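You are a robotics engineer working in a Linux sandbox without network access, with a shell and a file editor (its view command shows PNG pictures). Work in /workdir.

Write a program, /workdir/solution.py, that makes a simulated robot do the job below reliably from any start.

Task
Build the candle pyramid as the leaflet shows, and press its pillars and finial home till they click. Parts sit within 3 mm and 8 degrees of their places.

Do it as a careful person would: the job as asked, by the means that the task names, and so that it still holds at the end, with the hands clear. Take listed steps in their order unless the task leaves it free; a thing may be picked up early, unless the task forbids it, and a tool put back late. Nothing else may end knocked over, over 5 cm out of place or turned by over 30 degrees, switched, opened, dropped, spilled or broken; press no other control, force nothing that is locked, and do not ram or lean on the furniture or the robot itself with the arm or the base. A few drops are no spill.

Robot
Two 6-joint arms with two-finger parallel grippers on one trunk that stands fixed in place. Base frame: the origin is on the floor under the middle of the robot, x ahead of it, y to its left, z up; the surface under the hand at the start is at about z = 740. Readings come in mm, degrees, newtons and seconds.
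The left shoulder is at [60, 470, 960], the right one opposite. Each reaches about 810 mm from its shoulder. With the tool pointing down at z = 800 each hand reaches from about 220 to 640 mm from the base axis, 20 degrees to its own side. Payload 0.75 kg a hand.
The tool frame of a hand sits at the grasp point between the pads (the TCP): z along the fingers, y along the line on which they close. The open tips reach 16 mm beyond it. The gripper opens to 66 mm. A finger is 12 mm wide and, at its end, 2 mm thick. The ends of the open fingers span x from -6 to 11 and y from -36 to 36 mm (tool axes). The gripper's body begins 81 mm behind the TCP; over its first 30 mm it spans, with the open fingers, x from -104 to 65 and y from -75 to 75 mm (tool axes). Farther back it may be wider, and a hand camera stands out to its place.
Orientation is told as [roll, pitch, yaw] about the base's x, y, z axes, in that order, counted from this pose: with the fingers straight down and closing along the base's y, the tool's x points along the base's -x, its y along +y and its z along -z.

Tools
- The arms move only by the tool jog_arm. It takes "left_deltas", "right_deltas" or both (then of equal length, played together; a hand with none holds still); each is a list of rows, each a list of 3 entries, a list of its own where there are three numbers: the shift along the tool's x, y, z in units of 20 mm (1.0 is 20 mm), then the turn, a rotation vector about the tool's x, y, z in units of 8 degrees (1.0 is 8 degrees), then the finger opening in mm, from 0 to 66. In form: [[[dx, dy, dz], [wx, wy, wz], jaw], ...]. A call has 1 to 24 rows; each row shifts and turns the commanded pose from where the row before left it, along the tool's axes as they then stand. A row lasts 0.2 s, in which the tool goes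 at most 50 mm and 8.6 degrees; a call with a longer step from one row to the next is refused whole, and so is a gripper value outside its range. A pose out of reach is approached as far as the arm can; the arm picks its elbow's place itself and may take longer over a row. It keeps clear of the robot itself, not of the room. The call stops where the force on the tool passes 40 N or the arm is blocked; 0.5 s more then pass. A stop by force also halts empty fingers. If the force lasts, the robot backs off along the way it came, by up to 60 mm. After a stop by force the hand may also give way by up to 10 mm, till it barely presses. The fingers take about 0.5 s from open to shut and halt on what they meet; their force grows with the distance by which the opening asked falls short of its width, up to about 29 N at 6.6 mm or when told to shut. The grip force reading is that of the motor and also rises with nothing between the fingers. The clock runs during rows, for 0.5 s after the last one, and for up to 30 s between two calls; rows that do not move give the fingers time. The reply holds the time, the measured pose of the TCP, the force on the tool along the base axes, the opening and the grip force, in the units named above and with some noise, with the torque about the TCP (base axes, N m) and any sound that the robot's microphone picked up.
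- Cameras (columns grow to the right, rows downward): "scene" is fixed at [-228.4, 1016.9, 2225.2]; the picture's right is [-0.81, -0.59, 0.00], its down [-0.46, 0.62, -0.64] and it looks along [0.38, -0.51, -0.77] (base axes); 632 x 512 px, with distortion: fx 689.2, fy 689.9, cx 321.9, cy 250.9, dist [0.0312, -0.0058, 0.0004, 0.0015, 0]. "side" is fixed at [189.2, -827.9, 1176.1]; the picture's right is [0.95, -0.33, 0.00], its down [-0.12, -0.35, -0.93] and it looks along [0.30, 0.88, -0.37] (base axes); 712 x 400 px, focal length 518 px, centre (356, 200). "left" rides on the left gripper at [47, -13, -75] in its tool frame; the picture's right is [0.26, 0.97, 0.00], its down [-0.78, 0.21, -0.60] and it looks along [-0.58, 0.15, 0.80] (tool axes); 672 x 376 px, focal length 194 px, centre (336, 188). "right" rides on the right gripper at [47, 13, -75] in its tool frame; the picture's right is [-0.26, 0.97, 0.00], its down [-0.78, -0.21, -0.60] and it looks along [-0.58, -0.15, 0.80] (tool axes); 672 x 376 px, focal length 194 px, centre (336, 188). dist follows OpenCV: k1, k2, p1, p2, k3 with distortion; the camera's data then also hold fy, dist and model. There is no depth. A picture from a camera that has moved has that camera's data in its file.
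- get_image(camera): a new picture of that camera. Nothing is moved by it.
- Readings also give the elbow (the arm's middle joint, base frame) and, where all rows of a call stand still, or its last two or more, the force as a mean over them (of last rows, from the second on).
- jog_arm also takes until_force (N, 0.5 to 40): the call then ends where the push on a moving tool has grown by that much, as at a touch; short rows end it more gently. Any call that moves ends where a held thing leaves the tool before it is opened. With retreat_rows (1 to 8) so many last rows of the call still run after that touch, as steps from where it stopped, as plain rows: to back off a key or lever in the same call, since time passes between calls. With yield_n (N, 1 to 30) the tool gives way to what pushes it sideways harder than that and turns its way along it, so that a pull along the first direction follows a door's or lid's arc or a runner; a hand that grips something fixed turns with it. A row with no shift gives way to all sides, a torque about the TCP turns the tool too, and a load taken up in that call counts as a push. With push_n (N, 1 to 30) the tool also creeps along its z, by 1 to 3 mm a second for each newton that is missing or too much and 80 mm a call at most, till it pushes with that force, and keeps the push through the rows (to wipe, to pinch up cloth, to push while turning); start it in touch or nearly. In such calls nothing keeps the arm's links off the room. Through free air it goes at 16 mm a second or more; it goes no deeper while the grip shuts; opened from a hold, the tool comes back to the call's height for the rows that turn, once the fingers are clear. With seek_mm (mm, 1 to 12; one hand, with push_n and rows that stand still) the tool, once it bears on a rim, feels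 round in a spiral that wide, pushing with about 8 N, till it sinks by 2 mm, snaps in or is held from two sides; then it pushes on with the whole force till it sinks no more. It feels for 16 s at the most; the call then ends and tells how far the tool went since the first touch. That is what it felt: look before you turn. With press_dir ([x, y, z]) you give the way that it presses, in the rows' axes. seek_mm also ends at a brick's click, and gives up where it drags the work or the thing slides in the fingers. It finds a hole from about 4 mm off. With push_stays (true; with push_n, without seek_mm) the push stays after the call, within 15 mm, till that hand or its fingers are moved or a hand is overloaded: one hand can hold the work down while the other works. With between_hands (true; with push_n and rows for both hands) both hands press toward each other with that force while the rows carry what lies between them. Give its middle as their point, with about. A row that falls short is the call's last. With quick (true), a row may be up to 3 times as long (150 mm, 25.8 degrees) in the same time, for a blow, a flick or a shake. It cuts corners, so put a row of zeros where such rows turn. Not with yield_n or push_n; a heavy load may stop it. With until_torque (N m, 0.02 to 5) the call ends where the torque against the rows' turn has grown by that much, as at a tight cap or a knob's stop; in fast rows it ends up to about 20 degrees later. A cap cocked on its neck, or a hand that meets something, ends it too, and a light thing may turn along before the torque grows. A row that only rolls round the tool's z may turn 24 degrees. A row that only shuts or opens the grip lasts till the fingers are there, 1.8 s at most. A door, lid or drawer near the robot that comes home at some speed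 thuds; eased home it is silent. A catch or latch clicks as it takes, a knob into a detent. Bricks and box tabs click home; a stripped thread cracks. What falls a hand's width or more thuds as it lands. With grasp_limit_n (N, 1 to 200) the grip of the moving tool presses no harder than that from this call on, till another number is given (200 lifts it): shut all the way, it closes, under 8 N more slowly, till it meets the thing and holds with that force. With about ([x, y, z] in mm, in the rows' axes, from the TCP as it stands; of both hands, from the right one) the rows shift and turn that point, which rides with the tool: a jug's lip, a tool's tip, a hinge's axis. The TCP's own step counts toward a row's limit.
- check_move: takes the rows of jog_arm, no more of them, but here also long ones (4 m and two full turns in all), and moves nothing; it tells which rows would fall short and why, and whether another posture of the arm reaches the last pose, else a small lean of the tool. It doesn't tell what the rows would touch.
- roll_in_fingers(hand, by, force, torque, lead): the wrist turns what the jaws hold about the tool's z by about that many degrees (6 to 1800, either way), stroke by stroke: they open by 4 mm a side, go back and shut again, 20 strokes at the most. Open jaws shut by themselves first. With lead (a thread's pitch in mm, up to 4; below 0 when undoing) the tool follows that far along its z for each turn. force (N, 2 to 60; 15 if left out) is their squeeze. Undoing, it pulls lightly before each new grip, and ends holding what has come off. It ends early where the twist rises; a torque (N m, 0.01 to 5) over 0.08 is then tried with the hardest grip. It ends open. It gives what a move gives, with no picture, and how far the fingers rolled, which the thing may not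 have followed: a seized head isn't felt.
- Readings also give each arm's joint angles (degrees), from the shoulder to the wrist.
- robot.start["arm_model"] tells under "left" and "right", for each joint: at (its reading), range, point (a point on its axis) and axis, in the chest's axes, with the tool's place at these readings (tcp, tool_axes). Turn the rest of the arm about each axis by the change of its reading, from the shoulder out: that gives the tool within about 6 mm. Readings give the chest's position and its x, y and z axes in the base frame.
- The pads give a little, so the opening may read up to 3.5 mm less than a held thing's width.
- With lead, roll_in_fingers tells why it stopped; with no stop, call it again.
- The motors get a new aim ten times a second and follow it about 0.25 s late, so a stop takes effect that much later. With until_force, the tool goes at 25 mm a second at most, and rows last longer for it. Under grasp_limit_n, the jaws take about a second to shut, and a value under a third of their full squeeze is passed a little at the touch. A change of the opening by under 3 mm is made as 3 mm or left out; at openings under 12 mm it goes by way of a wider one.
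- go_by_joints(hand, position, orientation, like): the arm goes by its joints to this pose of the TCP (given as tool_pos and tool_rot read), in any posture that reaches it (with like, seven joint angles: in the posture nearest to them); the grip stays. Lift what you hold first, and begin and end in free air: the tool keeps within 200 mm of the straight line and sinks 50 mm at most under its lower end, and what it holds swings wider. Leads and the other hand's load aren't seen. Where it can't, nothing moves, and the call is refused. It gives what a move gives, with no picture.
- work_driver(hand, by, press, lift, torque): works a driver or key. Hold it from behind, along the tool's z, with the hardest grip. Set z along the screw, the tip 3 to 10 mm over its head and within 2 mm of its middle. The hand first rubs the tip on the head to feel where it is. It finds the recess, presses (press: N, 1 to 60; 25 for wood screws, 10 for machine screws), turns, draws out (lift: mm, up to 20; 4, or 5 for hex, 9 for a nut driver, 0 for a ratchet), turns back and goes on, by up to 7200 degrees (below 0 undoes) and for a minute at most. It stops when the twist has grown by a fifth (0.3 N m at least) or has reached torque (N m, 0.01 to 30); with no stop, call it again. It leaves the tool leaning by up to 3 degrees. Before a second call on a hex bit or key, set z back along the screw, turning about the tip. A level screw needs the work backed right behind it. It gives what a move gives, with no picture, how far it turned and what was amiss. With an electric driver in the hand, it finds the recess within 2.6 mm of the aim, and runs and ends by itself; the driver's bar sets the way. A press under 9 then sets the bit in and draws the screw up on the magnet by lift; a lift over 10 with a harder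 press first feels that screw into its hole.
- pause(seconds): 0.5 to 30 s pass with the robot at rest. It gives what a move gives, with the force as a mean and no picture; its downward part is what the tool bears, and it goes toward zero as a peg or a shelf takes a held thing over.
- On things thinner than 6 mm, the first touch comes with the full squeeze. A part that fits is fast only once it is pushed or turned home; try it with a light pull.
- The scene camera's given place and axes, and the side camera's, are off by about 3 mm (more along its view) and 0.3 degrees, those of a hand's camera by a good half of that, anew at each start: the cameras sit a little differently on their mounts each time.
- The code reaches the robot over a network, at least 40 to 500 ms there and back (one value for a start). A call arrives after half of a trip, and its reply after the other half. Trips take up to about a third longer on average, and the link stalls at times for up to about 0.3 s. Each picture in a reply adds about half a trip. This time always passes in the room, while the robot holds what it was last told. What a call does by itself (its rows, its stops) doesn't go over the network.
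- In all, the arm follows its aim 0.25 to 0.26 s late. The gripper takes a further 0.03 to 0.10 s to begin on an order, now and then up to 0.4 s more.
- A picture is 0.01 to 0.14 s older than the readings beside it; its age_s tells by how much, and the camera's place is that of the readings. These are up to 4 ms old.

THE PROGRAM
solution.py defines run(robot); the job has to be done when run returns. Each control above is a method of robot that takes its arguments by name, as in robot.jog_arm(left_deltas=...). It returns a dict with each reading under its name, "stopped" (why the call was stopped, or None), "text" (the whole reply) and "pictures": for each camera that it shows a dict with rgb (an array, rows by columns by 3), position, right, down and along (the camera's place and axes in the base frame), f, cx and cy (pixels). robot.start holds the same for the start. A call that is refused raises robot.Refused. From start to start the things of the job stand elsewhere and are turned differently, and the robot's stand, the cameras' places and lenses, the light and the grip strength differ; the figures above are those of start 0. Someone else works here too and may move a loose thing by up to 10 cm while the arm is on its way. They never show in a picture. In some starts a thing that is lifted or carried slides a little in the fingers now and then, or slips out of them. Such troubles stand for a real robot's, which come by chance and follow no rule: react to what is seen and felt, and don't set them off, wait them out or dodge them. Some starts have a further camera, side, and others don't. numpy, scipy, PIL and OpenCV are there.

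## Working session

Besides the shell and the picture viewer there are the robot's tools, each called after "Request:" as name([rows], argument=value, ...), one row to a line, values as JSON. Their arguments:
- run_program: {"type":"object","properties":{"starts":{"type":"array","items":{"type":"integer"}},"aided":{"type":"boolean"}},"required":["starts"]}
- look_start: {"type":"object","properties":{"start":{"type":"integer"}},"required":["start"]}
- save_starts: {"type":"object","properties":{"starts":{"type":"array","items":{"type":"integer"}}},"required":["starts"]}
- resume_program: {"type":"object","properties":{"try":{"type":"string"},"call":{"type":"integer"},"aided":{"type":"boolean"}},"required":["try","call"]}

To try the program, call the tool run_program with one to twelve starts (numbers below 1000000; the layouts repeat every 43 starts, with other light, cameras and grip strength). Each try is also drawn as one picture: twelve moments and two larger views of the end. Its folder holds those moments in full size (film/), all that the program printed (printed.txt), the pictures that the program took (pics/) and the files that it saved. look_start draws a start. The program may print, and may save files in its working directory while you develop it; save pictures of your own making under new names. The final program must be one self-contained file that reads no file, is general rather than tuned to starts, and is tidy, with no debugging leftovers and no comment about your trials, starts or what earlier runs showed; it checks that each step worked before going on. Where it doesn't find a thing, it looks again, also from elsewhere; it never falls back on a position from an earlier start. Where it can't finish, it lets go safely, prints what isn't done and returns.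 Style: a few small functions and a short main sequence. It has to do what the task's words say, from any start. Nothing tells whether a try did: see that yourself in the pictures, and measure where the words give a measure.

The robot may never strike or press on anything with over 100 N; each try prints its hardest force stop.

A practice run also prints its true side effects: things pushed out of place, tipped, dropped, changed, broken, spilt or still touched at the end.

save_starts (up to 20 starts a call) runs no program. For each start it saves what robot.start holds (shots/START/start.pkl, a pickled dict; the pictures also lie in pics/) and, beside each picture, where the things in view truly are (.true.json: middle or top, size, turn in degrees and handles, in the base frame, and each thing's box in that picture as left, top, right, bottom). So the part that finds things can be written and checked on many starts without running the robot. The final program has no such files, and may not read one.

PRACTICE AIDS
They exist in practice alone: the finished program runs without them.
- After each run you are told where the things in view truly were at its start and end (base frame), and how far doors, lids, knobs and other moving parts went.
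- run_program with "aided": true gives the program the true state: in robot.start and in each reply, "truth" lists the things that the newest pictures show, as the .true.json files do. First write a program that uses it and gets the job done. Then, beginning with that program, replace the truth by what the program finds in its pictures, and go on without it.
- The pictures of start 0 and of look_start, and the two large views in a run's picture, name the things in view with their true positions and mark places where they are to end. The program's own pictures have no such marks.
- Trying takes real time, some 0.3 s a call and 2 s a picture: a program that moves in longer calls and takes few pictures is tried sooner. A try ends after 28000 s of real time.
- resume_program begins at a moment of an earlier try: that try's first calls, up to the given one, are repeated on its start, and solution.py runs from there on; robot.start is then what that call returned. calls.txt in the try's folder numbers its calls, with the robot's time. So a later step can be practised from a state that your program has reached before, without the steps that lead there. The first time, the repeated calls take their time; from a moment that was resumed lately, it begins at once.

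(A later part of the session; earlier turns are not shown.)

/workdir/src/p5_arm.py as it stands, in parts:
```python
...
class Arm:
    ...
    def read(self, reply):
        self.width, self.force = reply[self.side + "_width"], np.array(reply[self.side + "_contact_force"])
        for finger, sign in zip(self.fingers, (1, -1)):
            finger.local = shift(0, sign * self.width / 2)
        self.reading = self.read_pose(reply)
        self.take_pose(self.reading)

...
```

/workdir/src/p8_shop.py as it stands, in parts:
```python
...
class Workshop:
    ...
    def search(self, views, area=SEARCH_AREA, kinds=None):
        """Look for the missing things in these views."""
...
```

```bash
cd /workdir; cat src/p5_arm.py; cat src/p7_plan.py | sed -n 1,333p
```

```text
# ---------------------------------------------------------------- arms

SHOULDERS = {"left": (60, 470, 960), "right": (60, -470, 960)}
JOINT_LOW = np.array([-120, -95, 20, -168, 16, -168])
JOINT_HIGH = np.array([120, 68, 168, 168, 120, 168])
JOINT_SLACK = np.array([5, 1.5, 6, 8, 8, 8])
JOINT_AXES = (2, 1, 1, 0, 1, 0)
UPPER_ARM, FOREARM, HAND = (60, 0, 300), 300, 199.7
STIFFNESS = np.array([43, 265, 227, 78, 37, 10.4])
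ARM_MODEL_ERROR = (0.25, 0.25, 0.25, 0.07, 0.07, 0.07)
EMPTY = 0.5


class Trouble(Exception):
    """A step that didn't work out, with the thing that may be elsewhere than it was thought to be."""

    def __init__(self, text, suspect=None):
        super().__init__(text)
        self.suspect = suspect


def joint_frames(q):
    """The frames of the six joints and of the tool, seen from the shoulder."""
    links = (turn("z", q[0]), turn("y", q[1]), shift(*UPPER_ARM) @ turn("y", q[2] - 90),
             shift(FOREARM) @ turn("x", q[3]), turn("y", q[4]), turn("x", q[5]), shift(HAND) @ turn("y", 90))
    return list(itertools.accumulate(links, np.matmul))


def joint_jacobian(q):
    """The tool's step (mm and degrees) per degree of each joint."""
    *frames, tool = joint_frames(q)
    axes = np.array([F[:3, k] for F, k in zip(frames, JOINT_AXES)])
    levers = tool[:3, 3] - np.array(frames)[:, :3, 3]
    return np.c_[np.radians(np.cross(axes, levers)), axes].T


def joint_solution(T):
    """Joints for tool poses seen from the shoulder, with the wrist bent down (out of reach: a straight arm)."""
    x, y, z = np.moveaxis(T[..., :3, 3] - HAND * T[..., :3, 2], -1, 0)
    upper, offset = math.hypot(*UPPER_ARM), math.atan2(UPPER_ARM[0], UPPER_ARM[2])
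    waist, reach = np.arctan2(y, x), np.sqrt(x * x + y * y + z * z)
    lift = np.arccos(np.clip((upper ** 2 + reach ** 2 - FOREARM ** 2) / (2 * upper * reach), -1, 1))
    elbow = np.arccos(np.clip((reach ** 2 - upper ** 2 - FOREARM ** 2) / (2 * upper * FOREARM), -1, 1)) + offset
    shoulder = np.arctan2(np.hypot(x, y), z) - lift - offset
    slope = shoulder + elbow
    along = np.stack([np.cos(waist) * np.sin(slope), np.sin(waist) * np.sin(slope), np.cos(slope)], -1)
    across = np.stack([-np.sin(waist), np.cos(waist), 0 * waist], -1)
    M = np.stack([along, across, np.cross(along, across)], -2) @ T[..., :3, :3]
    wrist = [np.arctan2(M[..., 1, 2], -M[..., 2, 2]), np.arccos(np.clip(M[..., 0, 2], -1, 1)),
             np.arctan2(M[..., 0, 1], -M[..., 0, 0])]
    return np.degrees(np.stack([waist, shoulder, elbow, *wrist], -1))


def friction_band(q):
    """Middle and half width of the band by which the motors' aim leads the joints (degrees)."""
    _, _, elbow, wrist, _, _, tool = joint_frames(q)
    levers = np.array([elbow[:3, 3], wrist[:3, 3] - elbow[:3, 3], 80 * tool[:3, 2]])
    loads = np.cross(UP, levers) / 100
    shoulder_load, elbow_load = np.array([[1, 0.8, 0.3], [0, 0.8, 0.3]]) @ loads @ elbow[:3, 1]
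    middle = [0, -0.27 * shoulder_load, -0.15 * elbow_load, -0.6 * loads[2] @ wrist[:3, 0], 0, 0]
    return np.array(middle), np.array([0.11, 0.19 * max(shoulder_load, 1.5), 0.41, 0.08, 0.17, 0.04])


def rows_between(poses, opening):
    """The rows of jog_arm that lead through these tool poses."""
    steps = [step_between(np.eye(4), inverse(A) @ B) for A, B in zip(poses, poses[1:])]
    return [[(s[:3] / 20).tolist(), (s[3:] / 8).tolist(), float(opening)] for s in steps]


class Linkage(Node):
    """The six joints, whose unknowns are the offsets of their readings."""

    def __init__(self, parent):
        super().__init__(np.eye(4), parent)
        self.q, self.offsets = np.zeros(6), np.zeros(6)

    def spread(self):
        return self.parent.spread() @ joint_jacobian(self.q + self.offsets)

    def correct(self, step):
        self.offsets = self.offsets + step
        self.local = joint_frames(self.q + self.offsets)[-1]


class Arm:
    """An arm with its gripper and camera. Joint values are readings; poses are estimates of the true ones."""

    def __init__(self, robot, side, belief):
        self.robot, self.side, self.belief = robot, side, belief
        self.stand = belief.reset(Node(shift(*SHOULDERS[side])), (5, 5, 5, 0.4, 0.4, 0.4))
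        self.linkage = belief.reset(Linkage(self.stand), (0.7, 0.5, 0.5, 3, 3, 3))
        self.tool = belief.reset(Node(np.eye(4), self.linkage), ARM_MODEL_ERROR)
        self.mounts = [inverse(self.read_pose(robot.start)) @ camera_pose(robot.start["pictures"][side])]
        self.camera = belief.reset(Node(self.mounts[0], self.tool), (1.3, 1.3, 1.3, 0.2, 0.2, 0.2))
        self.fingers = [Body(kind, np.eye(4), self.tool) for kind in ("finger", "other finger")]
        self.palm = Body("palm", np.eye(4), self.tool)
        self.read(robot.start)
        self.opening, self.gain, self.trim = 66.0, 1.0, np.zeros((2, 6))
        self.work = self.held = self.grip = None
        self.setbacks, self.failures = 0, []
        self.aim, self.astray = self.q + friction_band(self.q)[0], False

    @property
    def q(self):
        return self.linkage.q

    @property
    def empty(self):
        """Whether the shut fingers hold nothing."""
        return self.width < EMPTY

    def read_pose(self, reply):
        spin = Rotation.from_euler("xyz", reply[self.side + "_tool_rot"], degrees=True).as_matrix()
        return pose(reply[self.side + "_tool_pos"], spin * [-1, 1, -1])

    def read(self, reply):
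        self.width, self.force = reply[self.side + "_width"], np.array(reply[self.side + "_contact_force"])
        for finger, sign in zip(self.fingers, (1, -1)):
            finger.local = shift(0, sign * self.width / 2)
        self.reading = self.read_pose(reply)
        self.take_pose(self.reading)

    def take_pose(self, T):
        self.assume(joint_solution(inverse(shift(*SHOULDERS[self.side])) @ T))

    def assume(self, q):
        self.belief.fade(self.tool, math.exp(-(np.linalg.norm(q - self.q) + 1) / 25), ARM_MODEL_ERROR)
        self.linkage.q = q
        self.linkage.correct(np.zeros(6))

    def pose_at(self, q):
        return self.stand.T @ joint_frames(q + self.linkage.offsets)[-1] @ self.tool.local

    def joints_for(self, T):
        return joint_solution(inverse(self.stand.T) @ T @ inverse(self.tool.local)) - self.linkage.offsets

    def lead(self, q, heading):
        """By how much the aim has to lead joints that move in these directions (-1 to 1)."""
        middle, half = friction_band(q)
        return middle + self.trim[0] + heading * (half + self.trim[1])

    def follow(self, path, speed=230.0, free=True):
        """Go through joint waypoints at about this speed (mm/s). Moves in free air improve the friction model."""
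        if (np.minimum(path[-1] - JOINT_LOW, JOINT_HIGH - path[-1]) < -JOINT_SLACK).any():
            raise Trouble("out of reach")
        aims, points = [self.aim], [self.q, *path]
            heading = np.clip((b - a) / 0.05, -1, 1)
            aims += [a + self.lead(a, heading), b + self.lead(b, heading)]
        self.jog(paced(aims, speed))
        error = points[-1] - self.q
        dev_follow(self, error, heading, free)  #dev
        if free and (self.astray or np.abs(error).max() > 1.5):
            self.aim, self.astray = self.aim - 0.7 * error, False
        elif free:
            self.trim += np.clip(error, -0.4, 0.4) * [0.2 + 0 * heading, 0.06 * heading]

    def can_trace(self, poses):
        """Whether the tool can go through a series of close poses without a joint's having to unwind."""
        return np.abs(np.diff(self.joints_for(np.array(poses)), axis=0)).max() < 90

    def trace(self, poses, speed, free):
        """Move the tool through a series of close poses."""
        if not self.can_trace([self.tool.T, *poses]):
            raise Trouble("out of reach")
        self.follow([self.joints_for(T) for T in poses], speed, free)

    def slide(self, T, speed=120.0, free=True):
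        """Move the tool along a straight line."""
        step = step_between(self.tool.T, T)
        shares = np.linspace(0, 1, 2 + int(np.linalg.norm(step / (15, 15, 15, 6, 6, 6))))[1:]
        self.trace([nudged(self.tool.T, share * step) for share in shares], speed, free)

    def push_down(self, forces, give):
        """Push straight down at the fingertips, ever harder, till there is a click or the tool sinks by too much."""
        start, drift = self.tool.T, np.zeros(6)
        for force in forces:
            sunk = start[2, 3] - self.tool.T[2, 3]
            if self.work.clicked or sunk > give:
                break
            q = self.joints_for(shift(0, 0, -sunk) @ start)
            drift += 0.6 * (q - self.q)
            levers = np.degrees(lever(12 * start[:3, 2]) @ joint_jacobian(q + self.linkage.offsets))[2] / 1000
            bend = np.degrees(-force * levers / STIFFNESS)
            aims = paced([self.aim, q + drift + bend + self.lead(q, np.tanh(3 * bend))], 70)
            self.jog(aims + aims[-1:] * 2)
            log("  push", force, "bend", bend, "force", self.force, "moved", step_between(start, self.tool.T), "dq", self.q - q, self.width)  #dev
        self.follow([self.q], 90, free=False)

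    def jog(self, aims):
        """Send the motors through these aims, one row each."""
        for k in range(0, len(aims), 24):
            poses = [joint_frames(q)[-1] for q in [self.aim, *aims[k:k + 24]]]
            try:
                reply = self.robot.jog_arm(**{self.side + "_deltas": rows_between(poses, self.opening)})
            except self.robot.Refused as refusal:
                raise Trouble(str(refusal)) from refusal
            self.aim = aims[k:k + 24][-1]
            if self.work and re.search("heard:.*(snap|click)", reply["text"]):
                self.work.clicked = True
            self.read(reply)
            if reply["stopped"] or "out of reach" in reply["text"]:
                middle, half = friction_band(self.q)
                self.aim, self.astray = self.q + np.clip(0, middle - half, middle + half), True
                raise Trouble(reply["stopped"] or "out of reach")

    def set_opening(self, opening):
        self.opening = opening
        self.jog([self.aim] * 2)

    def picture(self):
        picture = self.robot.get_image(camera=self.side)["pictures"][self.side]
        self.mounts.append(inverse(self.reading) @ camera_pose(picture))
        mount = nudged(self.mounts[0], np.mean([step_between(self.mounts[0], M) for M in self.mounts], 0))
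        self.take_pose(camera_pose(picture) @ inverse(mount))
        return picture

    def view(self, picture, q):
        """The view of a picture that was taken at these joints."""
        view = View(picture, self.gain)
        view.arm, view.q = self, q
        return self.place(view)

    def place(self, view):
        """Give a view the pose that is now believed for it, with the fingers and what they hold."""
        now = self.tool.T
        then = self.pose_at(view.q) @ inverse(now)
        view.T = then @ self.camera.T
        view.hand = [Body(body.kind, then @ body.T) for body in self.fingers + [self.held] if body]
        return view


def paced(points, speed, swing=7.8):
    """Joint values, one per row, along straight joint paths through the points, with a soft start and end."""
    dense = np.vstack([points[0]] + [np.linspace(a, b, 2 + int(np.abs(b - a).max() / 6))[1:]
                                     for a, b in zip(points, points[1:])])
    poses = [joint_frames(q)[-1] for q in dense]
    steps = np.array([step_between(A, B) for A, B in zip(poses, poses[1:])])
    effort = np.max([np.linalg.norm(steps[:, :3], axis=1) / (0.2 * speed), np.linalg.norm(steps[:, 3:], axis=1) / swing,
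                     np.abs(np.diff(dense, axis=0)).max(1) / 12], 0)
    ends = np.r_[0, np.cumsum(effort + 1e-6)]
    count = math.ceil(ends[-1] + 1)
    shares = np.r_[0.5, np.ones(count - 2), 0.5]
    at = np.cumsum(shares) / shares.sum() * ends[-1]
    return list(np.array([np.interp(at, ends, column) for column in dense.T]).T)


# ---------------------------------------------------------------- planning grasps and paths

PLATFORM_EDGE, PLATFORM_TOP = 180.0, 840.0
FULL_TURN = range(0, 360, 15)
CLEAR_ENOUGH, BRUSH, HANDS_APART = 12.0, 1.5, 6.0
YOKE_LEVEL = 870.0


@functools.cache
def hand_shape(opening):
    return Shape(SOLIDS["palm"] + copies(SOLIDS["finger"], [shift(0, opening / 2)])
                 + copies(SOLIDS["other finger"], [shift(0, -opening / 2)]))


def coarse_skin(shape):
    return shape.skin(2.5 + 2.5 * (shape.radius // 100))[0]


class Obstacles:
    """The table, the robot's platform and the surfaces of some bodies. What things lie on may be brushed."""

    def __init__(self, bodies):
        skins = [apply(body.T, coarse_skin(body.shape)) - UP * BRUSH * (body.kind in SUPPORTS) for body in bodies]
        self.points = np.vstack([np.zeros((0, 3)), *skins]).T.astype(np.float32, order="C")
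        self.supports = [Body(body.kind, body.T) for body in bodies if body.kind in SUPPORTS]

    def distance(self, shape, T):
        """How far a shape at this pose is from the bodies, up to a limit."""
        local = (T[:3, :3].T.astype(np.float32) @ self.points).T - (T[:3, 3] @ T[:3, :3]).astype(np.float32)
        return shape.gaps(local, 22).min(initial=22)

    def clearance(self, shape, T):
        """How far a shape at this pose is from everything, up to a limit."""
        corners = apply(T, shape.vertices)
        floor = (corners[:, 2] - floor_heights(self.supports, corners[:, :2])).min() + BRUSH
        platform = np.maximum(corners[:, 0] - PLATFORM_EDGE, corners[:, 2] - PLATFORM_TOP).min()
        return min(self.distance(shape, T), floor, platform - 10)


def strain(q):
    """The cost of postures: it grows toward the ends of the joints' ranges and is infinite beyond them."""
    room = np.minimum(q - JOINT_LOW, JOINT_HIGH - q)
    upper, fore = np.radians(q[..., 1]), np.radians(q[..., 1] + q[..., 2])
    reach = UPPER_ARM[0] * np.cos(upper) + UPPER_ARM[2] * np.sin(upper) + FOREARM * np.sin(fore)
    cost = (np.maximum(1 - room / [10, 13, 30, 40, 22, 40], 0) ** 2).sum(-1) * 2 + np.maximum(220 - reach, 0) / 20
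    cost += (np.maximum(36 - q[..., 2], 0) / 8) ** 2 + (q[..., 3] / 150) ** 2 + (q[..., 5] / 200) ** 2
    return np.where((room > 0).all(-1) & (reach > 150), cost, np.inf)


def reluctance(arm, tools):
    """The cost of tool poses that are like those at which the arm has lately failed to grip."""
    return sum(2.5 * (np.linalg.norm((tools - T)[..., :3, :] / (0.6, 0.6, 0.6, 50), axis=(-2, -1)) < 1) for T in arm.failures)


def tightness(clearance):
    """The cost of passing things this closely."""
    return np.inf if clearance < 0.8 else 6 / clearance - 0.5 if clearance < CLEAR_ENOUGH else 0.0


def cheapest(costs, extra, tries):
    """A low cost and its index. The slow extra cost is worked out for the likeliest options only."""
    best = (np.inf, None)
    for tried, k in enumerate(np.argsort(costs)):
        if not costs[k] < best[0] - 0.2 or (tried >= tries and best[1] is not None):
< truncated lines 312-318 >
...A way to take a part, with the tool's pose in the part's frame as it closes in (T) and once it holds.

    The two differ where the fingers come in rolled against a flat part and turn it as they shut.
    A rough grip is only good for laying a part elsewhere.
    """

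    def __init__(self, place, lean, width, cost=0.0, depth=7.0, roll=0, rough=False, spare=14):
        self.pads = shift(3.5, 0, depth)
        self.T, self.held = (place @ turn("x", angle) @ turn("y", 180 - lean) @ inverse(self.pads) for angle in (roll, 0))
        self.width, self.cost, self.rough = width, cost, rough
        self.play, self.square = 3 if rough else 1 + abs(roll) / 14, not roll
        self.opening = min(round(width + spare), 66)

    def but(self, **changes):
        grip = copy.copy(self)
        vars(grip).update(changes)
        return grip


def round_grips(*holds):
    """Grips from all leans at (height, width, cost) on a round part; the camera should see its foot."""
    return [Grip(shift(0, 0, z), lean, width, cost + abs(lean - 28) / 40, depth)
            for z, width, cost in holds for depth in (7, 12) for lean in range(-64, 69, 4)]


def side_grips(*holds):
    """Rough grips at (height, width) on a round part that lies on its side."""
    return [Grip(shift(0, 0, z), sign * lean, width, abs(lean - 90) / 40, 13, rough=True)
            for z, width in holds for sign in (1, -1) for lean in range(42, 139, 12)]


ROOT_GRIPS = [Grip(shift(x, 0, 12.5), lean, 5, abs(lean - 14) / 25 + x / 20, 9.5, spare=10)
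              for x in (6, 10) for lean in range(-6, 39, 4)]
EDGE_GRIPS = [Grip(shift(x, y, z) @ turn("x", roll + side) @ turn("z", flip), lean, width,
                   abs(lean) / 60 + abs(roll) / 20 + abs(y) / 2 + width / 40, 14, rough=True)
              for x, z, width in ((15, 9.4, 19), (0, 1.9, 34)) for side, sign in ((90, -1), (-90, 1)) for y in (0, 1.5 * sign)
              for flip in (0, 180) for lean in range(-54, 55, 9) for roll in (-26, -13, 0, 13, 26)]
TAB_GRIPS = [Grip(shift(0, y * side, -9) @ turn("x", -90 * side) @ turn("z", flip), lean, 10, 1 + abs(lean) / 60 + y / 2, 14,
                  rough=True, spare=10)
             for side in (1, -1) for y in (0, 1.5) for flip in (90, -90) for lean in range(-81, 82, 9)]
BLADE_GRIPS = [Grip(BLADE_PITCH @ shift(x, 6 * side) @ turn("x", -90 * side) @ turn("z", flip), lean, 1.6,
                    abs(lean - 10) / 60 + abs(roll) / 25, 10, roll, rough=True, spare=16)
               for x in (50, 66) for side in (1, -1) for flip in (0, 180) for lean in range(-48, 49, 12)
               for roll in (-22, -11, 0, 11, 22)]
END_GRIPS = [Grip(shift(9.5, 0.8, 13.8) @ turn("z", 90 * sign), sign * lean, 29, 3 + abs(lean - 39) / 20, 15.6,
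                  spare=10).but(play=1.5) for sign in (1, -1) for lean in range(27, 52, 6)]
GRIPS = {
    "base": [Grip(shift(0, 0, 26) @ turn("z", yaw), lean, 21.4, abs(lean - 20) / 40, 11)
             for yaw in range(0, 180, 12) for lean in range(10, 46, 5)],
    "turntable": round_grips((35, 15.2, 0)),
    "fir": round_grips((34, 18.2, 0), (21, 22, 0.5)),
    "toadstool": round_grips((34, 24, 0.3)),
    "snowman": round_grips((20, 22, 0.2), (36, 16.5, 0.2)),
    "candle": round_grips((52, 13.8, 0), (40, 13.8, 0.3)),
    "pillar": round_grips((103, 15.2, 0)),
    "spindle": round_grips((130, 7.4, 0.3), (114, 14.4, 0)),
    "yoke": [Grip(shift(x, 0, 5.5), lean, 16, abs(lean - 20) / 40, 10) for x in (-22, 22) for lean in range(-44, 45, 4)],
    "hub": round_grips((11, 54.2, 0)),
    "vane": ROOT_GRIPS + END_GRIPS,
    "finial": round_grips((31, 15.6, 0), (17, 10.6, 0.3)),
}
ROUGH_GRIPS = {
    "fir": side_grips((14, 11), (34, 18.2)), "toadstool": side_grips((18, 16), (34, 24)),
    "snowman": side_grips((20, 22), (36, 16.5)), "candle": side_grips((20, 13.8), (45, 13.8)),
    "pillar": side_grips((45, 15), (75, 12)), "spindle": side_grips((80, 5.2), (114, 14.4)),
    "vane": EDGE_GRIPS + TAB_GRIPS + BLADE_GRIPS,
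    "finial": side_grips((4, 14.6), (17, 10.6), (31, 15.6)),
}
ANY_GRIPS = {kind: grips + ROUGH_GRIPS.get(kind, []) for kind, grips in GRIPS.items()}
PRESS_GRIPS = {
    "pillar": [Grip(shift(0, 0, 117.5 + abs(lean) / 12), lean, 7.8, abs(lean - 15) / 20, 15.5) for lean in range(-40, 41, 5)],
    "finial": [Grip(shift(0, 0, 49) @ turn("x", roll), 0, 5, abs(roll) / 15, 15.5, spare=0) for roll in (-20, -14, -8, 8, 14, 20)],
}
TURNS = {"vane": [0], "yoke": [0, 180], "base": [0, 180]}
SYMMETRY = {kind: np.array([turn("z", yaw) for yaw in TURNS.get(kind, FULL_TURN)]) for kind in GRIPS}
ENTRY = {"base": 0, "turntable": 13, "fir": 9, "toadstool": 9, "snowman": 9, "candle": 14, "pillar": 13, "yoke": 11.5,
         "spindle": 102, "hub": 16, "vane": 15, "finial": 9}
BACK_OFF, LIFT, HOVER = 35.0, 34.0, 20.0


def exits(T, lift=LIFT):
    """Where the tool stands before it closes in on a pose, and after it has lifted a part from there."""
    return T @ shift(0, 0, -BACK_OFF), shift(0, 0, lift) @ T


class Visits:
    """The cost for an arm of holding a part by a grip, for several poses of the part."""

    def __init__(self, arm, grip, part, poses, lift):
        self.grip, self.part, self.poses = grip, part, poses
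        tools = poses @ grip.T
        self.strains = strain(arm.joints_for(np.array([tools, *exits(tools, lift)]))).max(0) + reluctance(arm, tools)

    def tightness(self, k, obstacles):
        """The cost of reaching the part in between other things, and of lifting it out."""
        T = self.poses[k] @ self.grip.T
        before, above = exits(T)
        opened, shut = hand_shape(self.grip.opening), hand_shape(round(self.grip.width))
        least = opened.gaps(apply(inverse(self.grip.T), coarse_skin(self.part.shape))).min() + 4
        for shape, stop in ((opened, T), (opened, T @ shift(0, 0, -BACK_OFF / 2)), (opened, before), (shut, above)):
            if least > 0.8:
                least = min(least, obstacles.clearance(shape, stop))
        return tightness(least)

    def best(self, obstacles):
        """The lowest cost, and the part's pose for it."""
        cost, k = cheapest(self.strains, lambda k: self.tightness(k, obstacles), 6)
        return cost, None if k is None else self.poses[k]


def equal_poses(part, poses):
    """All poses in which a part would look the same as in these."""
    if part.kind not in TURNS:
        poses = [T @ turn("z", bearing(T[2])) for T in poses]
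    return np.concatenate([T @ SYMMETRY[part.kind] for T in poses])


Plan = collections.namedtuple("Plan", "cost arm grip", defaults=(np.inf, None, None))


def plan_transfer(arms, part, seats, obstacles, grips=None, sequel=lambda grip: 0.0):
    """The best arm and grip for taking a part to one of some seats. A part in a stand must be gripped squarely."""
    starts, ends, lift = equal_poses(part, [part.T]), equal_poses(part, seats), ENTRY[part.kind] + HOVER
    options = [(arm, grip, Visits(arm, grip, part, starts, LIFT), Visits(arm, grip.but(T=grip.held), part, ends, lift))
               for arm, grip in itertools.product(arms, grips or GRIPS[part.kind]) if grip.square or not part.parent]
    least = [grip.cost + picks.strains.min() + places.strains.min() for _, grip, picks, places in options]
    taken = {}

    def extra(k):
        _, grip, picks, places = options[k]
        cost, taken[k] = picks.best(obstacles)
        return grip.cost + cost + places.best(obstacles)[0] + sequel(grip) - least[k] if np.isfinite(cost) else cost
    cost, k = cheapest(least, extra, 24)
    if k is None:
        return Plan()
    arm, grip = options[k][:2]
    spin = inverse(part.T) @ taken[k]
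    return Plan(cost, arm, grip.but(T=spin @ grip.T, held=spin @ grip.held))


def hands_apart(hold, grip):
    """How close a hand that takes a part by a grip comes to one that has this hold on it."""
    points = apply(inverse(grip.T) @ hold.held, coarse_skin(hand_shape(hold.opening)))
    return min(hand_shape(grip.opening).gaps(points + UP * way, 25).min() for way in (0, BACK_OFF / 2, BACK_OFF))


@functools.cache
def passing_grips():
    """The rough grips on a vane that leave its root free for the other hand."""
    return [grip for grip in TAB_GRIPS + BLADE_GRIPS if all(hands_apart(grip, other) > HANDS_APART for other in ROOT_GRIPS[::5])]


def crowding(hold, grip):
    """The cost of taking a part by a grip from the other hand's hold."""
    return tightness(hands_apart(hold, grip) - HANDS_APART / 2) if hold else 0.0


def plan_onward(arm, part, seats, obstacles, hold=None):
    """The best grip for an arm to bring a vane to one of some seats, if it gets the vane from the other hand."""
    visits = [Visits(arm, grip, part, np.array(seats), ENTRY["vane"] + HOVER) for grip in ROOT_GRIPS]
    cost, k = cheapest([v.grip.cost + v.strains.min() for v in visits],
                       lambda k: visits[k].best(obstacles)[0] - visits[k].strains.min() + crowding(hold, ROOT_GRIPS[k]), 8)
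    return Plan() if k is None else Plan(cost, arm, ROOT_GRIPS[k])


def plan_relay(arm, hold):
    """The best grip for an arm to take a vane from the other hand's hold, only to pass it back."""
    grips = [grip for grip in passing_grips() if grip.square]
    costs = [grip.cost + 4 * max(grip.T[0, 2], 0) + max(angle_between(grip.T[:3, 2], hold.held[:3, 2]) - 110, 0) / 15
             for grip in grips]
    cost, k = cheapest(costs, lambda k: 2 * crowding(hold, grips[k]), 30)
    return Plan() if k is None else Plan(cost, arm, grips[k])


def plan_meeting(giver, taker, grip, obstacles, table):
    """The pose of the giver's part at which the taker can best take it by this grip, well over the table, or None."""
    part, turns = giver.held, [turn("z", roll) for roll in range(0, 360, 30)]
    spots = [shift(x, y, z) for x in (300, 345, 390, 460) for y in range(-220, 221, 55) for z in (960, 1020)]
    leans = [tool_pose(0, 0, 0, heading, tilt) @ T for heading in FULL_TURN for tilt in (15, 35, 55, 70) for T in turns]
    poses = (np.array(spots)[:, None] @ np.array(leans)).reshape(-1, 4, 4) @ inverse(grip.T)
    hands = [(giver, poses @ inverse(part.local)), (taker, poses @ grip.T)]
    above = cKDTree(obstacles.points[:2, obstacles.points[2] > YOKE_LEVEL].T)
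    costs = np.array([2.0 * len(above.query_ball_point(T[:2, 3], 90)[:1]) for T in spots]).repeat(len(leans))
    costs += np.maximum(70 - depth_inside(table, poses[:, :2, :3] @ part.shape.middle + poses[:, :2, 3]), 0) / 50
    for arm, tools in hands:
        costs += np.maximum(strain(arm.joints_for(tools)), strain(arm.joints_for(exits(tools)[0])))
        costs += 8 * np.maximum(tools[:, 2, 2] + 0.4, 0) + np.abs(tools[:, 2, 3] - 940) / 100 + reluctance(arm, tools)

    def hindrance(k):
        shapes = [(part.shape, poses[k])] + [(hand_shape(20), tools[k]) for _, tools in hands]
        return 0.0 if all(obstacles.clearance(*placed) > 20 for placed in shapes) else np.inf
    k = cheapest(costs, hindrance, 1)[1]
    log("  meeting", k is not None and round(costs[k], 2), *([poses[k][:3, 3].round()] + [(arm.joints_for(tools[k]).round(), tools[k][:3, 2]) for arm, tools in hands] if k is not None else []))  #dev
    return None if k is None else poses[k]


def raised(arm, q, height):
    """Joints for the tool's pose at q raised by this much, drawn toward the shoulder where it has to be."""
    T = shift(0, 0, height) @ arm.pose_at(q)
    inward = unit((arm.stand.T[:3, 3] - T[:3, 3]) * [1, 1, 0])
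    options = [arm.joints_for(shift(*inward * way) @ T) for way in (0, 20, 40, 70, 100, -30)]
    return next((joints for joints in options if np.isfinite(strain(joints))), None)


def hand_clearance(arm, T, obstacles):
    """How far a hand and its load would be from things, with the tool at this pose."""
    gap = obstacles.clearance(hand_shape(round(arm.width if arm.held else arm.opening)), T)
    return min(gap, obstacles.clearance(arm.held.shape, T @ arm.held.local)) if arm.held else gap


class Way:
    """The way of a hand and its load to a goal. It should keep 20 mm clear of things, less near its ends."""

    def __init__(self, arm, goal, obstacles):
        self.arm, self.goal, self.obstacles = arm, goal, obstacles
        self.ends = [(T[:3, 3], hand_clearance(arm, T, obstacles) - 2) for T in map(arm.pose_at, (arm.q, goal))]

    def slack(self, points):
        """By how much a joint path is clearer of things than it should be."""
        poses, slack = [self.arm.pose_at(q) for q in paced(points, 70, 4)], np.inf
        for k in sorted(range(len(poses)), key=lambda k: k % 4):
            needed = min(20, *(gap + 0.2 * np.linalg.norm(poses[k][:3, 3] - end) for end, gap in self.ends))
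            slack = min(slack, hand_clearance(self.arm, poses[k], self.obstacles) - needed)
            if slack < -6:
                break
        return slack

    def over_the_top(self):
        """Paths that rise, cross and come down again, the lowest first."""
        heights = (0, 30, 70, 120, 180, 250)
        starts, goals = ([raised(self.arm, q, height) if height else q for height in heights] for q in (self.arm.q, self.goal))
        for i, j in sorted(itertools.product(range(len(heights)), repeat=2), key=sum):
            if starts[i] is not None and goals[j] is not None:
                yield [starts[i]][:i] + [goals[j]][:j] + [self.goal]

    def detour(self, slack):
        """A path that is found by branching out at random from both ends, or None."""
        random, trees = np.random.default_rng(0), ([[self.arm.q]], [[self.goal]])
        for k in range(500):
            branch = trees[k % 2][random.integers(len(trees[k % 2]))]
            q = branch[-1] + random.normal(0, (10, 10, 14, 8, 12, 10)) * random.uniform(0.2, 1.2)
            near = min(np.linalg.norm(self.arm.pose_at(q)[:3, 3] - end) for end, _ in self.ends) < 200
            if near and np.isfinite(strain(q)) and self.slack([branch[-1], q]) >= slack:
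                trees[k % 2].append(branch + [q])
                for other in sorted(trees[1 - k % 2], key=lambda other: np.linalg.norm(other[-1] - q) + 30 * len(other))[:2]:
                    if self.slack([q, other[-1]]) >= slack:
                        return self.shortened(other + [q] + branch[::-1] if k % 2 else branch + [q] + other[::-1], slack)
        return None

    def shortened(self, points, slack):
        """The waypoints after the first that can't be left out."""
        k = next((k for k in range(len(points) - 1, 1, -1) if self.slack([points[0], points[k]]) >= slack), 1)
        return [points[k]] + (self.shortened(points[k:], slack) if k < len(points) - 1 else [])

    def path(self):
        """Joint waypoints to the goal, or None."""
        best = (-5.0, None)
        for path in self.over_the_top():
            best = max(best, (self.slack([self.arm.q, *path]), path), key=lambda option: option[0])
            if best[0] >= 0:
                return path
        return self.detour(0) or best[1] or self.detour(-5)
```

```bash
cd /workdir; python3 - <<'E'
import glob,re
rows=[]
for f in sorted(glob.glob('runs/02[2-5]_start*/out.txt')):
    L=open(f).read().split('\n')
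    for i,l in enumerate(L):
        if ' onward ' in l and 'array' in l:
            m=re.search(r'onward (\w+) ([\d.]+) \(([\d.]+),.*, (?:np.float\d+\()?([\d.]+)\)?\)',l)
            w=g=None;tr=''
            for l2 in L[i+1:i+80]:
                if ' onward ' in l2 or 'STEP' in l2: break
                if w is None and ' width ' in l2: w=l2.split('width')[1].split()[0]
                if g is None and ' given ' in l2: g=l2.split('given')[1][:14]
                if g is None and ('TROUBLE' in l2 or 'astray' in l2 or 'thud' in l2): tr+=l2.split(']',1)[1][:40]
            rows.append((float(m.group(4)),f.split('/')[1],l.split()[0],m.group(2),m.group(3),w,g,tr))
for r in sorted(rows): print(round(r[0],1),*r[1:])
E
```

```text
5.5 025_start458 [553 6.87 10 13.7  (234, 0.10232  >> None heard: thud   astray [ 4.37 -0.4  -0.52  0.66  0.86
6.6 024_start449 [653 3.72 5 3.9  (208, 0.74211 
7.0 024_start447 [621 4.01 5 3.8  (203, 0.67920    astray [-0.37  0.64 -1.6  -0.61  0.98   astray [ 0.53 -0.04  0.19 -0.86 -0.48
7.3 024_start449 [587 4.06 5 3.9  (202, 0.75563 
8.2 024_start442 [409 2.22 5 4.0  (183, 0.57861 
8.3 025_start457 [438 2.13 5 4.0  (201, 0.61576 
9.5 024_start449 [574 1.84 10 8.7  (127, 0.23902 
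9.5 024_start447 [690 2.85 5 3.9  (279, 0.55252 
10.1 024_start452 [546 5.6 5 3.9  (246, 0.67554 
10.2 024_start447 [607 1.67 10 8.8  (128, 0.06905 
10.2 024_start449 [741 3.33 5 3.9  (279, 0.60200    astray [ 0.33 -0.23  0.89  1.52 -1.06
10.8 024_start449 [640 1.54 10 8.7  (127, 0.33967 
12.7 025_start465 [549 0.87 1.6 1.2  (235, 0.48988 
12.9 024_start447 [511 1.37 10 8.8  (156, 0.44444    astray [ 0.39 -0.33  1.31 -1.25 -0.56
13.1 025_start454 [515 0.83 1.6 0.9  (220, 0.59794 
14.9 024_start452 [592 0.24 1.6 1.1  (200, 0.31745 
15.4 024_start445 [565 4.43 5 4.0  (268, 0.40092 
16.9 024_start451 [529 0.63 1.6 1.2  (173, 0.60080 
18.3 024_start444 [554 0.03 1.6 1.2  (190, 0.44147 
18.6 024_start445 [679 0.03 1.6 1.2  (209, 0.41794    astray [-0.31  1.3  -2.79  1.42  1.61
18.9 024_start452 [645 0.03 1.6 1.1  (201, 0.36499 
19.0 025_start459 [591 0.63 1.6 1.1  (209, 0.50676    astray [ 0.35  1.19 -1.84 -0.32  0.86
21.9 024_start447 [526 1.08 1.6 1.0  (148, 0.42698    astray [-0.64 -0.63  0.82  2.58 -0.56
22.1 024_start447 [593 0.87 1.6 1.0  (164, 0.57517 
23.3 024_start449 [561 1.07 1.6 0.9  (153, 0.63105 
23.5 024_start449 [626 0.93 1.6 0.9  (154, 0.60706 
24.4 024_start447 [674 1.6 10 8.8  (183, 0.55509 
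25.0 024_start442 [626 2.29 5 4.0  (217, 0.67127 
25.0 024_start444 [566 3.47 5 4.0  (137, 0.58793 
25.0 024_start445 [703 3.54 5 4.0  (96, 0.588313    astray [ 1.66  0.36 -1.2  -0.77  1.08
25.0 024_start447 [542 2.39 5 3.9  (158, 0.42935 
25.0 024_start447 [660 1.35 1.6 1.1  (163, 0.58270 
25.0 024_start448 [387 1.18 5 None None  TROUBLE vane 1 the fingers are held up
25.0 024_start448 [401 1.18 5 None None    astray [ 0.61  1.52 -0.88 -0.35  0.22 TROUBLE vane 1 the fingers are held up
25.0 024_start448 [415 1.18 5 4.3  (212, 0.66253 
25.0 024_start448 [608 0.03 1.6 None None  TROUBLE vane 6 it isn't where it was >> stopped in row 4 (left hand): the he
25.0 024_start448 [617 0.27 1.6 None None    astray [ 2.07 -0.06 -0.87 -1.68  0.92   astray [-0.45 -1.61  0.53  0.04 -0.42 TROUBLE vane 6 it slipped out of the fi
25.0 024_start449 [714 1.38 1.6 1.2  (153, 0.62021 
25.0 024_start449 [726 1.6 10 8.7  (168, 0.49327 
25.0 024_start451 [543 4.5 5 3.7  (73, 0.661937 
25.0 024_start452 [534 1.45 10 8.7  (125, 0.52396 
25.0 024_start452 [605 3.95 5 3.9  (115, 0.44509 
25.0 024_start452 [671 3.73 5 3.9  (138, 0.53393 
25.0 025_start454 [528 3.52 5 3.9  (56, 0.647581 
25.0 025_start455 [424 1.87 5 3.8  (187, 0.46854 
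25.0 025_start458 [587 0.27 1.6 1.2  (284, 0.58851 
25.0 025_start458 [612 2.34 5 3.9  (122, 0.54191 
25.0 025_start459 [616 2.92 5 3.8  (78, 0.394798 
25.0 025_start463 [624 6.31 5 5.3  (236, 0.45004 
25.0 025_start463 [661 3.47 5 3.8  (237, 0.55726 
25.0 025_start464 [549 3.21 5 3.8  (207, 0.50269 
25.0 025_start465 [562 4.23 5 3.9  (72, 0.475313 
```

```bash
cd /workdir; cat src/p8_shop.py
```

```text
# ---------------------------------------------------------------- the workshop

LOOSE_KINDS = ["base", "turntable", "hub"] + ["vane"] * 6 + ["fir", "toadstool", "snowman", "finial"]
ON_STANDS = {
    "right board": [("candle", shift(*at)) for at in CANDLE_STANDS] + [("pillar", shift(*at)) for at in PILLAR_STANDS]
    + [("spindle", shift(*SPINDLE_STAND))],
    "left board": [("yoke", shift(0, 0, 8))],
}
SURVEY = [(370, 155, 945, -15, -10), (330, 165, 945, -30, 0), (500, 240, 945, -100, -35),
          (550, 430, 950, -105, -20), (385, 570, 945, -90, 25), (315, 550, 945, -65, 50)]
PARKED = (300, 500, 990, -20, 10)
SPINNING = ("turntable", "hub")
LEAFLET_FOOT = 5.0
FLAT = (10, 10, 0.05, 0.02, 0.02, 3)
ROUGHLY = (2.5, 2.5, 1, 3, 3, 3)
NUDGE = (5, 5, 2, 8, 8, 8)
SLIP = (4, 0.4, 6, 3, 12, 3)
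RATTLE = (1, 1, 1, 4, 3, 3)
SPIN = (0.3, 0.3, 0.1, 0.5, 0.5, 3)
SEEN, FAINT, BORNE_OUT, WELL_BORNE_OUT = 18, 0.19, 0.27, 0.42


def own_side(arm, x, y, z, heading, tilt):
    """The tool pose that is given for the left arm, mirrored for the right one."""
    sign = 1 if arm.side == "left" else -1
    return tool_pose(x, sign * y, z, sign * heading, tilt)


def laid_flat(T):
    return shift(*T[:2, 3], TABLE_Z) @ turn("z", bearing(T[:3, 0]))


def pooled(scores, bodies):
    """How many edge points of these bodies a view should show, and the share that it bears out."""
    counts, shares = np.array([scores.get(body, (0, 0.0)) for body in bodies]).T
    return counts.sum(), counts @ shares / max(counts.sum(), 1)


@contextlib.contextmanager
def turned_by(body, angle):
    before = body.local
    body.local = before @ turn("z", angle)
    try:
        yield
    finally:
        body.local = before


class Workshop:
    """The two arms, and what is known of the things on the table."""

    def __init__(self, robot):
        self.belief = Belief()
        self.arms = [Arm(robot, side, self.belief) for side in ("right", "left")]
        self.things, self.missing, self.outline = [], [], None

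    @property
    def bodies(self):
        """The things whose places are known."""
        return [body for body in self.things if not any(link in self.missing for link in body.lineage())]

    def all(self, kind):
        return [body for body in self.things if body.kind == kind]

    def one(self, kind):
        return self.all(kind)[0]

    def other(self, arm):
        return self.arms[1 - self.arms.index(arm)]

    def around(self, arm):
        """All that an arm's camera may see."""
        return self.bodies + arm.fingers + self.other(arm).fingers + [self.other(arm).palm]

    def obstacles(self, *without):
        """All known things but these, and what sits on them."""
        return Obstacles([body for body in self.bodies if not any(link in without for link in body.lineage())])

    def in_the_way(self, arm):
        """All that a hand and its load have to keep clear of."""
        return Obstacles([body for body in self.around(arm) if body.parent is not arm.tool])

    def settle(self, body, parent, T, sigma, frame=None):
        """Take a thing to be at this pose, on this parent."""
        self.belief.attach(body, parent, T, sigma, frame)
        if body in self.missing:
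            self.missing.remove(body)
        if body not in self.things:
            self.things.append(body)
        return body

    def lose(self, body):
        body.local, body.parent, body.seat = body.T, None, None
        if body not in self.missing:
            self.missing.append(body)

    def travel(self, arm, T, opening=None, wanted=None):
        """Move a hand to a pose round the known things. The other one makes way first, unless it holds what is wanted."""
        other = self.other(arm)
        if abs(other.tool.T[1, 3]) < 420 and not (wanted and other.held is wanted):
            self.go(other, own_side(other, *PARKED))
        if opening is not None:
            arm.opening = opening
        self.go(arm, T)

    def go(self, arm, T):
        goal = arm.joints_for(T)
        path = Way(arm, goal, self.in_the_way(arm)).path()
        if path is None:
            raise Trouble("no free way")
        arm.follow(path)

    def fit(self, view, wanted):
        """Correct the belief by a view of these bodies; returns how well it shows each of them."""
        bodies = self.around(view.arm)
        refine(self.belief, view, view.arm.camera, bodies, wanted)
        return matches(view, bodies, wanted)

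    def look(self, arm):
        """Take a picture and correct the belief by the things that are where they were thought to be."""
        view = arm.view(arm.picture(), arm.q)
        wanted = [body for body in self.bodies if body.kind != "leaflet"
                  and np.linalg.norm(body.middle - view.T[:3, 3]) < 300 + body.shape.radius] + arm.fingers
        saved = self.belief.save()
        view.scores = self.fit(view, wanted)
        doubted = [body for body, (count, share) in view.scores.items() if count >= SEEN and share < FAINT + 0.03]
        if doubted:
            self.belief.restore(saved)
            self.fit(view, [body for body in wanted if body not in doubted])
            view.scores = matches(view, self.around(arm), wanted)
        dev_look(self, arm, view, doubted)  #dev
        return view

    def family(self, body):
        """A body and all that it carries."""
        return [body] + [other for other in self.bodies if body in other.lineage()[1:]]

    def let_spin(self, body):
        """Allow for the round things on a body having spun when it was moved."""
        for part in self.family(body)[1:]:
            if part.kind in SPINNING:
                self.belief.loosen(part, np.multiply(SPIN, (1, 1, 1, 1, 1, 2.5)))

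    def confirm(self, view, body, sigma, frame=None):
        """Whether a view doesn't speak against a body, if need be after letting it have moved within these spreads."""
        count, share = pooled(view.scores, self.family(body))
        if count < SEEN or share > WELL_BORNE_OUT:
            return True
        return (self.try_moved(view, body, np.eye(4), sigma, frame) or share > (FAINT if body.parent else BORNE_OUT)
                or self.stands_out(view, body))

    def stands_out(self, view, body):
        """Whether a view shows a seated part by its colour, as it may where a shadow hides its edges."""
        others = [other for other in self.bodies if other is not body]
        return body.kind not in SUPPORTS and body.seat is not None and colour_share(body, self.placed([view]), others) > 0.7

    def try_moved(self, view, body, change, sigma, frame=None):
        """Take a body to have moved by about this change, if the view then fits clearly better."""
        family = self.family(body)
        saved, before = self.belief.save(), pooled(view.scores, family)[1]
        start = body.local = body.local @ change
        self.belief.loosen(body, sigma, frame)
        self.let_spin(body)
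        count, share = pooled(self.fit(view, family), family)
        toppled = not body.parent and angle_between(start[2, :3], body.local[2, :3]) > 18
        better = share > max(before + 0.04, 0.31) + 4 / (count + 1) and not toppled
        log("moved?", body.kind, count, round(before, 2), "->", round(share, 2), "YES" * int(better), step_between(saved[1][self.belief.nodes.index(body)]["local"], body.local))  #dev
        if better:
            view.scores = matches(view, self.around(view.arm), list({*view.scores, *family} & {*self.around(view.arm)}))
        else:
            self.belief.restore(saved)
            view.T = view.arm.camera.T
        return better

    def follow_spin(self, view, body):
        """Find out whether a round body has spun; by whole steps of its pattern only if what it carries is missed."""
        family, period = self.family(body), PERIODS[body.kind]

        def try_turns(yaws, enough):
            def shown(yaw):
                with turned_by(body, yaw):
                    scores = matches(view, self.around(view.arm), family, 2.0)
                return sum(count * (min(share, enough) - 0.3) for count, share in scores.values())
            if yaw := max(yaws, key=shown):
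                self.try_moved(view, body, turn("z", yaw), SPIN)
        count, share = pooled(view.scores, family)
        if count >= SEEN and share < 0.55:
            try_turns(range(-period // 2, period // 2, 5), 1)
        missed = [part for part in family[1:] if pooled(view.scores, [part])[0] > 3 * SEEN and view.scores[part][1] < FAINT]
        if pooled(view.scores, family)[1] > BORNE_OUT and not all(self.confirm(view, part, RATTLE) for part in missed):
            try_turns(range(0, 360, period), 0.35)

    def track(self, view, body):
        """Whether a view bears out a body, after allowing for it and what carries it to have shifted or turned."""
        for arm in self.arms:
            if arm.held is body:
                return self.confirm(view, body, SLIP if arm is view.arm else np.maximum(SLIP, 4), arm.tool.T @ arm.grip.pads)
        root = body.lineage()[-1]
        steady = root.kind not in SUPPORTS or self.confirm(view, root, np.multiply(FLAT, 0.7))
        for link in body.lineage():
            if link.kind in SPINNING or self.family(link) == self.all("base"):
                self.follow_spin(view, link)
        if body.kind in SUPPORTS or pooled(view.scores, self.family(body))[0] < SEEN:
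            return steady
        return self.confirm(view, body, np.multiply(NUDGE, 0.5 if body.parent else 1), shift(*body.middle))

    def turn_round(self, view, body):
        """Whether a view shows a loose thing to lie the other way round; if so, it is taken to lie that way."""
        if body.parent or body.kind not in TWINS:
            return False
        others, views = [other for other in self.bodies if other is not body], self.placed([view])
        same, score = best_fit(body.kind, [body.T], views, others)
        found, score = better_twin(same, score, views, others, 0.25)
        if found is same or score < GOOD_FIT:
            return False
        self.settle(body, None, found.T, ROUGHLY, shift(*found.middle))
        return True

    def look_at(self, point, distance, arms=None):
        """Views of a point from several sides, each as soon as it is taken; by default by a near and free hand."""
        for arm in arms or [min(self.arms, key=lambda arm: np.linalg.norm(arm.stand.T[:3, 3] - point) + 300 * bool(arm.held))]:
            for swing, tilt in ((-45, 5), (0, -15), (45, 5)):
                T = tool_pose(0, 0, 0, bearing(point - arm.stand.T[:3, 3]) + swing, tilt)
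                stops = [shift(*point - T[:3, :3] @ [-0.7 * way, 0, 0.7 * way] + UP * rise) @ T
                         for way, rise in ((distance, 0), (distance, 50), (1.5 * distance, 0), (distance, 110))]
                obstacles = self.obstacles(arm.held)
                stop = next((T for T in stops if strain(arm.joints_for(T)) < 3 and hand_clearance(arm, T, obstacles) > 20), None)
                if stop is not None:
                    with contextlib.suppress(Trouble):
                        self.travel(arm, stop, None if arm.held else 66)
                        yield self.look(arm)

    def look_across(self, arm, point):
        """The other hand's view of a point near a hand, from across that hand's line of sight; None if there is none."""
        other, obstacles = self.other(arm), self.in_the_way(self.other(arm))
        sight, stops, costs = bearing(point - arm.camera.T[:3, 3]), [], []
        for heading, slope, distance, swing, tilt in itertools.product(
                range(0, 360, 15), (25, 35, 45), (170, 210, 260), (-40, -20, 0, 20, 40), (0, 20, 40)):
            eye = point - distance * tool_pose(0, 0, 0, heading, 90 - slope)[:3, 2]
            stops.append(tool_pose(*eye, heading + swing, tilt) @ shift(*-other.camera.local[:3, 3]))
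            costs.append(distance / 60 + abs(swing) / 40 + 5 * math.cos(math.radians(heading - sight)) ** 2)

        def hindrance(k):
            line = np.linspace(point, apply(stops[k], other.camera.local[:3, 3]), 60)[7:]
            free = all(body.shape.gaps(apply(inverse(body.T), line), 3).min() > 2
                       for body in self.around(other) if body not in [arm.held] + other.fingers)
            free &= hand_shape(66).gaps(apply(inverse(stops[k]), line[np.linalg.norm(line - line[-1], axis=1) > 30])).min() > 6
            return 0.0 if free and hand_clearance(other, stops[k] @ shift(-15, 0, 15), obstacles) > 20 \
                and hand_clearance(other, stops[k], obstacles) > 20 else np.inf
        cost, k = cheapest(costs + strain(other.joints_for(np.array(stops))), hindrance, 1)
        log("  across", round(cost, 1), k is not None and (round(bearing(point - apply(stops[k], other.camera.local[:3, 3])) - sight), stops[k][:3, 3].round()))  #dev
        if cost > 9:
            return None
        if np.linalg.norm(other.tool.T[:3, 3] - stops[k][:3, 3]) > 10:
            other.opening = 66
            self.go(other, stops[k])
        return self.look(other)

    def look_again(self, body):
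        """Look from several sides where a thing last was; if it isn't clearly there, search the table round there."""
        x, y = np.clip(body.middle[:2], (280, -520), (620, 520))
        root, views = body.lineage()[-1], []
        for view in self.look_at(np.array([x, y, TABLE_Z if body in self.missing else body.middle[2]]), 200):
            views.append(view)
            count, share = view.scores.get(body, (0, 0))
            if count >= SEEN and (body.parent or body.kind in SUPPORTS or share > 0.5) and self.track(view, body):
                return
        if views and (not body.parent or any(pooled(view.scores, [body])[0] >= SEEN for view in views)):
            self.lose(body if any(pooled(view.scores, self.family(root))[1] > 0.2 for view in views) else root)
            self.search(views, (x - 200, x + 200, y - 200, y + 200))

    def find_missing(self):
        """Search all over the table for the missing things; returns whether none is left missing."""
        for distance in (200, 140):
            if self.missing:
                spots = [(x, y, TABLE_Z) for y in (-400, -150, 150, 400) for x in (350, 560)]
                self.search([view for spot in spots for view in self.look_at(np.array(spot), distance)])
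        return not self.missing

    def survey(self, offset):
        """Look over the table with both hands, calibrate the arms and find the things."""
        self.things = [Body(kind, np.eye(4)) for kind in LOOSE_KINDS]
        self.missing = list(self.things)
        left = self.arms[1]
        left.follow([left.joints_for(own_side(left, 330, 260, 1000, -30, 0))])
        views = []
        for arm in self.arms:
            shots = []
            for stop in SURVEY:
                arm.follow([arm.joints_for(own_side(arm, *np.add(stop, offset)))])
                shots.append((arm.picture(), arm.q))
            arm.gain = table_gain([picture for picture, _ in shots])
            views += [arm.view(*shot) for shot in shots]
        for arm in self.arms:
            self.find_board(arm, [view for view in views if view.arm is arm])
        self.outline = Sweep(self.placed(views), self.bodies, (100, 900, -900, 900), 1).table_outline()
        self.link_arms(*([view for view in views if view.arm is arm] for arm in self.arms))
        for view in views[::-1]:
            self.refit(view, self.family(self.one(self.other(view.arm).side + " board")))
        self.find_leaflet(self.placed(views))
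        self.find_standing_vanes(views)
        self.search(views)

    def refit(self, view, wanted):
        """Correct the belief by an earlier view."""
        now = view.arm.q
        view.arm.assume(view.q)
        scores = self.fit(view, wanted)
        view.arm.assume(now)
        return scores

    @staticmethod
    def placed(views):
        return [view.arm.place(view) for view in views]

    def find_board(self, arm, views):
        """Find the board on an arm's side, and calibrate the arm on it."""
        kind = arm.side + " board"
        area = (200, 780, 0, 640) if arm.side == "left" else (200, 780, -660, 0)
        board = Body(kind, np.eye(4))
        for body in [board] + [Body(part, at, board) for part, at in ON_STANDS[kind]]:
            self.settle(body, body.parent, body.T, (0.4, 0.4, 0.1, 0.7, 0.7, 0.5))
        saved = self.belief.save()
        for T in Sweep(views, [], area, 3).guesses(kind, 4):
            self.belief.restore(saved)
            self.settle(board, None, T, np.multiply(FLAT, (2, 2, 1, 1, 1, 1.7)))
            scores = [pooled(self.refit(view, self.family(board) + arm.fingers), self.family(board)) for view in views]
            log(kind, [round(share, 2) for _, share in scores])  #dev
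            if np.median([share for _, share in scores]) > 0.33:
                return
        self.belief.restore(saved)
        raise Trouble(f"the {kind} isn't in sight")

    def link_arms(self, right_views, left_views):
        """Find the base with each arm, and bring the two arms into line by it."""
        base, board, others = self.one("base"), self.one("right board"), self.bodies
        self.search(left_views, (200, 800, -300, 340), ["base"])
        if base in self.missing:
            return
        for view in left_views[::-1]:
            self.refit(view, [base])
        x, y, _ = base.middle
        sweep = Sweep(self.placed(right_views), others, (x - 170, x + 170, y - 170, y + 170))
        sweep.allowed = np.linalg.norm(sweep.xy - (x, y), axis=-1) < 55
        if found := sweep.locate(base, right_views, others):
            on_board = apply(inverse(board.T), found.middle)
            log("link", found.middle - base.middle)  #dev
            for k in (0, 1):
                row = self.belief.sensitivity(base, base.middle) - self.belief.sensitivity(board, base.middle)
                self.belief.measure(row[k], (apply(board.T, on_board) - base.middle)[k], 3)
        for view in right_views[::-1]:
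            self.refit(view, [base])

    def find_leaflet(self, views):
        guess = Sweep(views, self.bodies, (520, 920, -350, 400)).guesses("leaflet", 1)[0]
        guesses = [shift(x, 0, LEAFLET_FOOT) @ laid_flat(guess) @ turn("z", share * bearing(guess[:3, 0]))
                   for x in (0, -15, -30) for share in (0, -1)]
        self.things.append(best_fit("leaflet", guesses, views, self.bodies)[0])

    def find_standing_vanes(self, views):
        board = self.one("left board")
        for vane, stand in zip(self.all("vane"), VANE_STANDS):
            found, score = best_fit("vane", [board.T @ stand], views, self.bodies)
            log("stand", round(score, 2), step_between(np.eye(4), inverse(board.T @ stand) @ found.T))  #dev
            if score > GOOD_FIT and np.abs(step_between(board.T @ stand, found.T)).max() < 8:
                self.settle(vane, board, board.T @ stand, (1, 0.5, 1.2, 2, 2, 2))

    def on_table(self, xy, margin):
        """Whether places lie on the table, in front of the leaflet."""
        free = depth_inside(self.outline, xy) > margin
        for leaflet in self.all("leaflet"):
            x, y = np.moveaxis((xy - leaflet.T[:2, 3]) @ leaflet.T[:2, :2], -1, 0)
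            free &= (x < -margin) | (np.abs(y) > 215 + margin)
        return free

    def search(self, views, area=SEARCH_AREA, kinds=None):
        """Look for the missing things in these views."""
        sweep = Sweep(self.placed(views), self.bodies, area)
        for body in [body for body in self.missing if kinds is None or body.kind in kinds]:
            sweep.allowed = self.on_table(sweep.xy, 80 if body.kind == "base" else 0)
            found = sweep.locate(body, views, self.bodies)
            log("found", body.kind, found and found.middle.round(), found and found.T[2, :3].round(2))  #dev
            if found and body.kind in SUPPORTS:
                flipped = found.T[:3, 0] @ body.T[:3, 0] < 0
                self.settle(body, None, laid_flat(found.T) @ turn("z", 180 * flipped), FLAT)
                self.let_spin(body)
            elif found:
                self.settle(body, None, found.T, ROUGHLY, shift(*found.middle))
```

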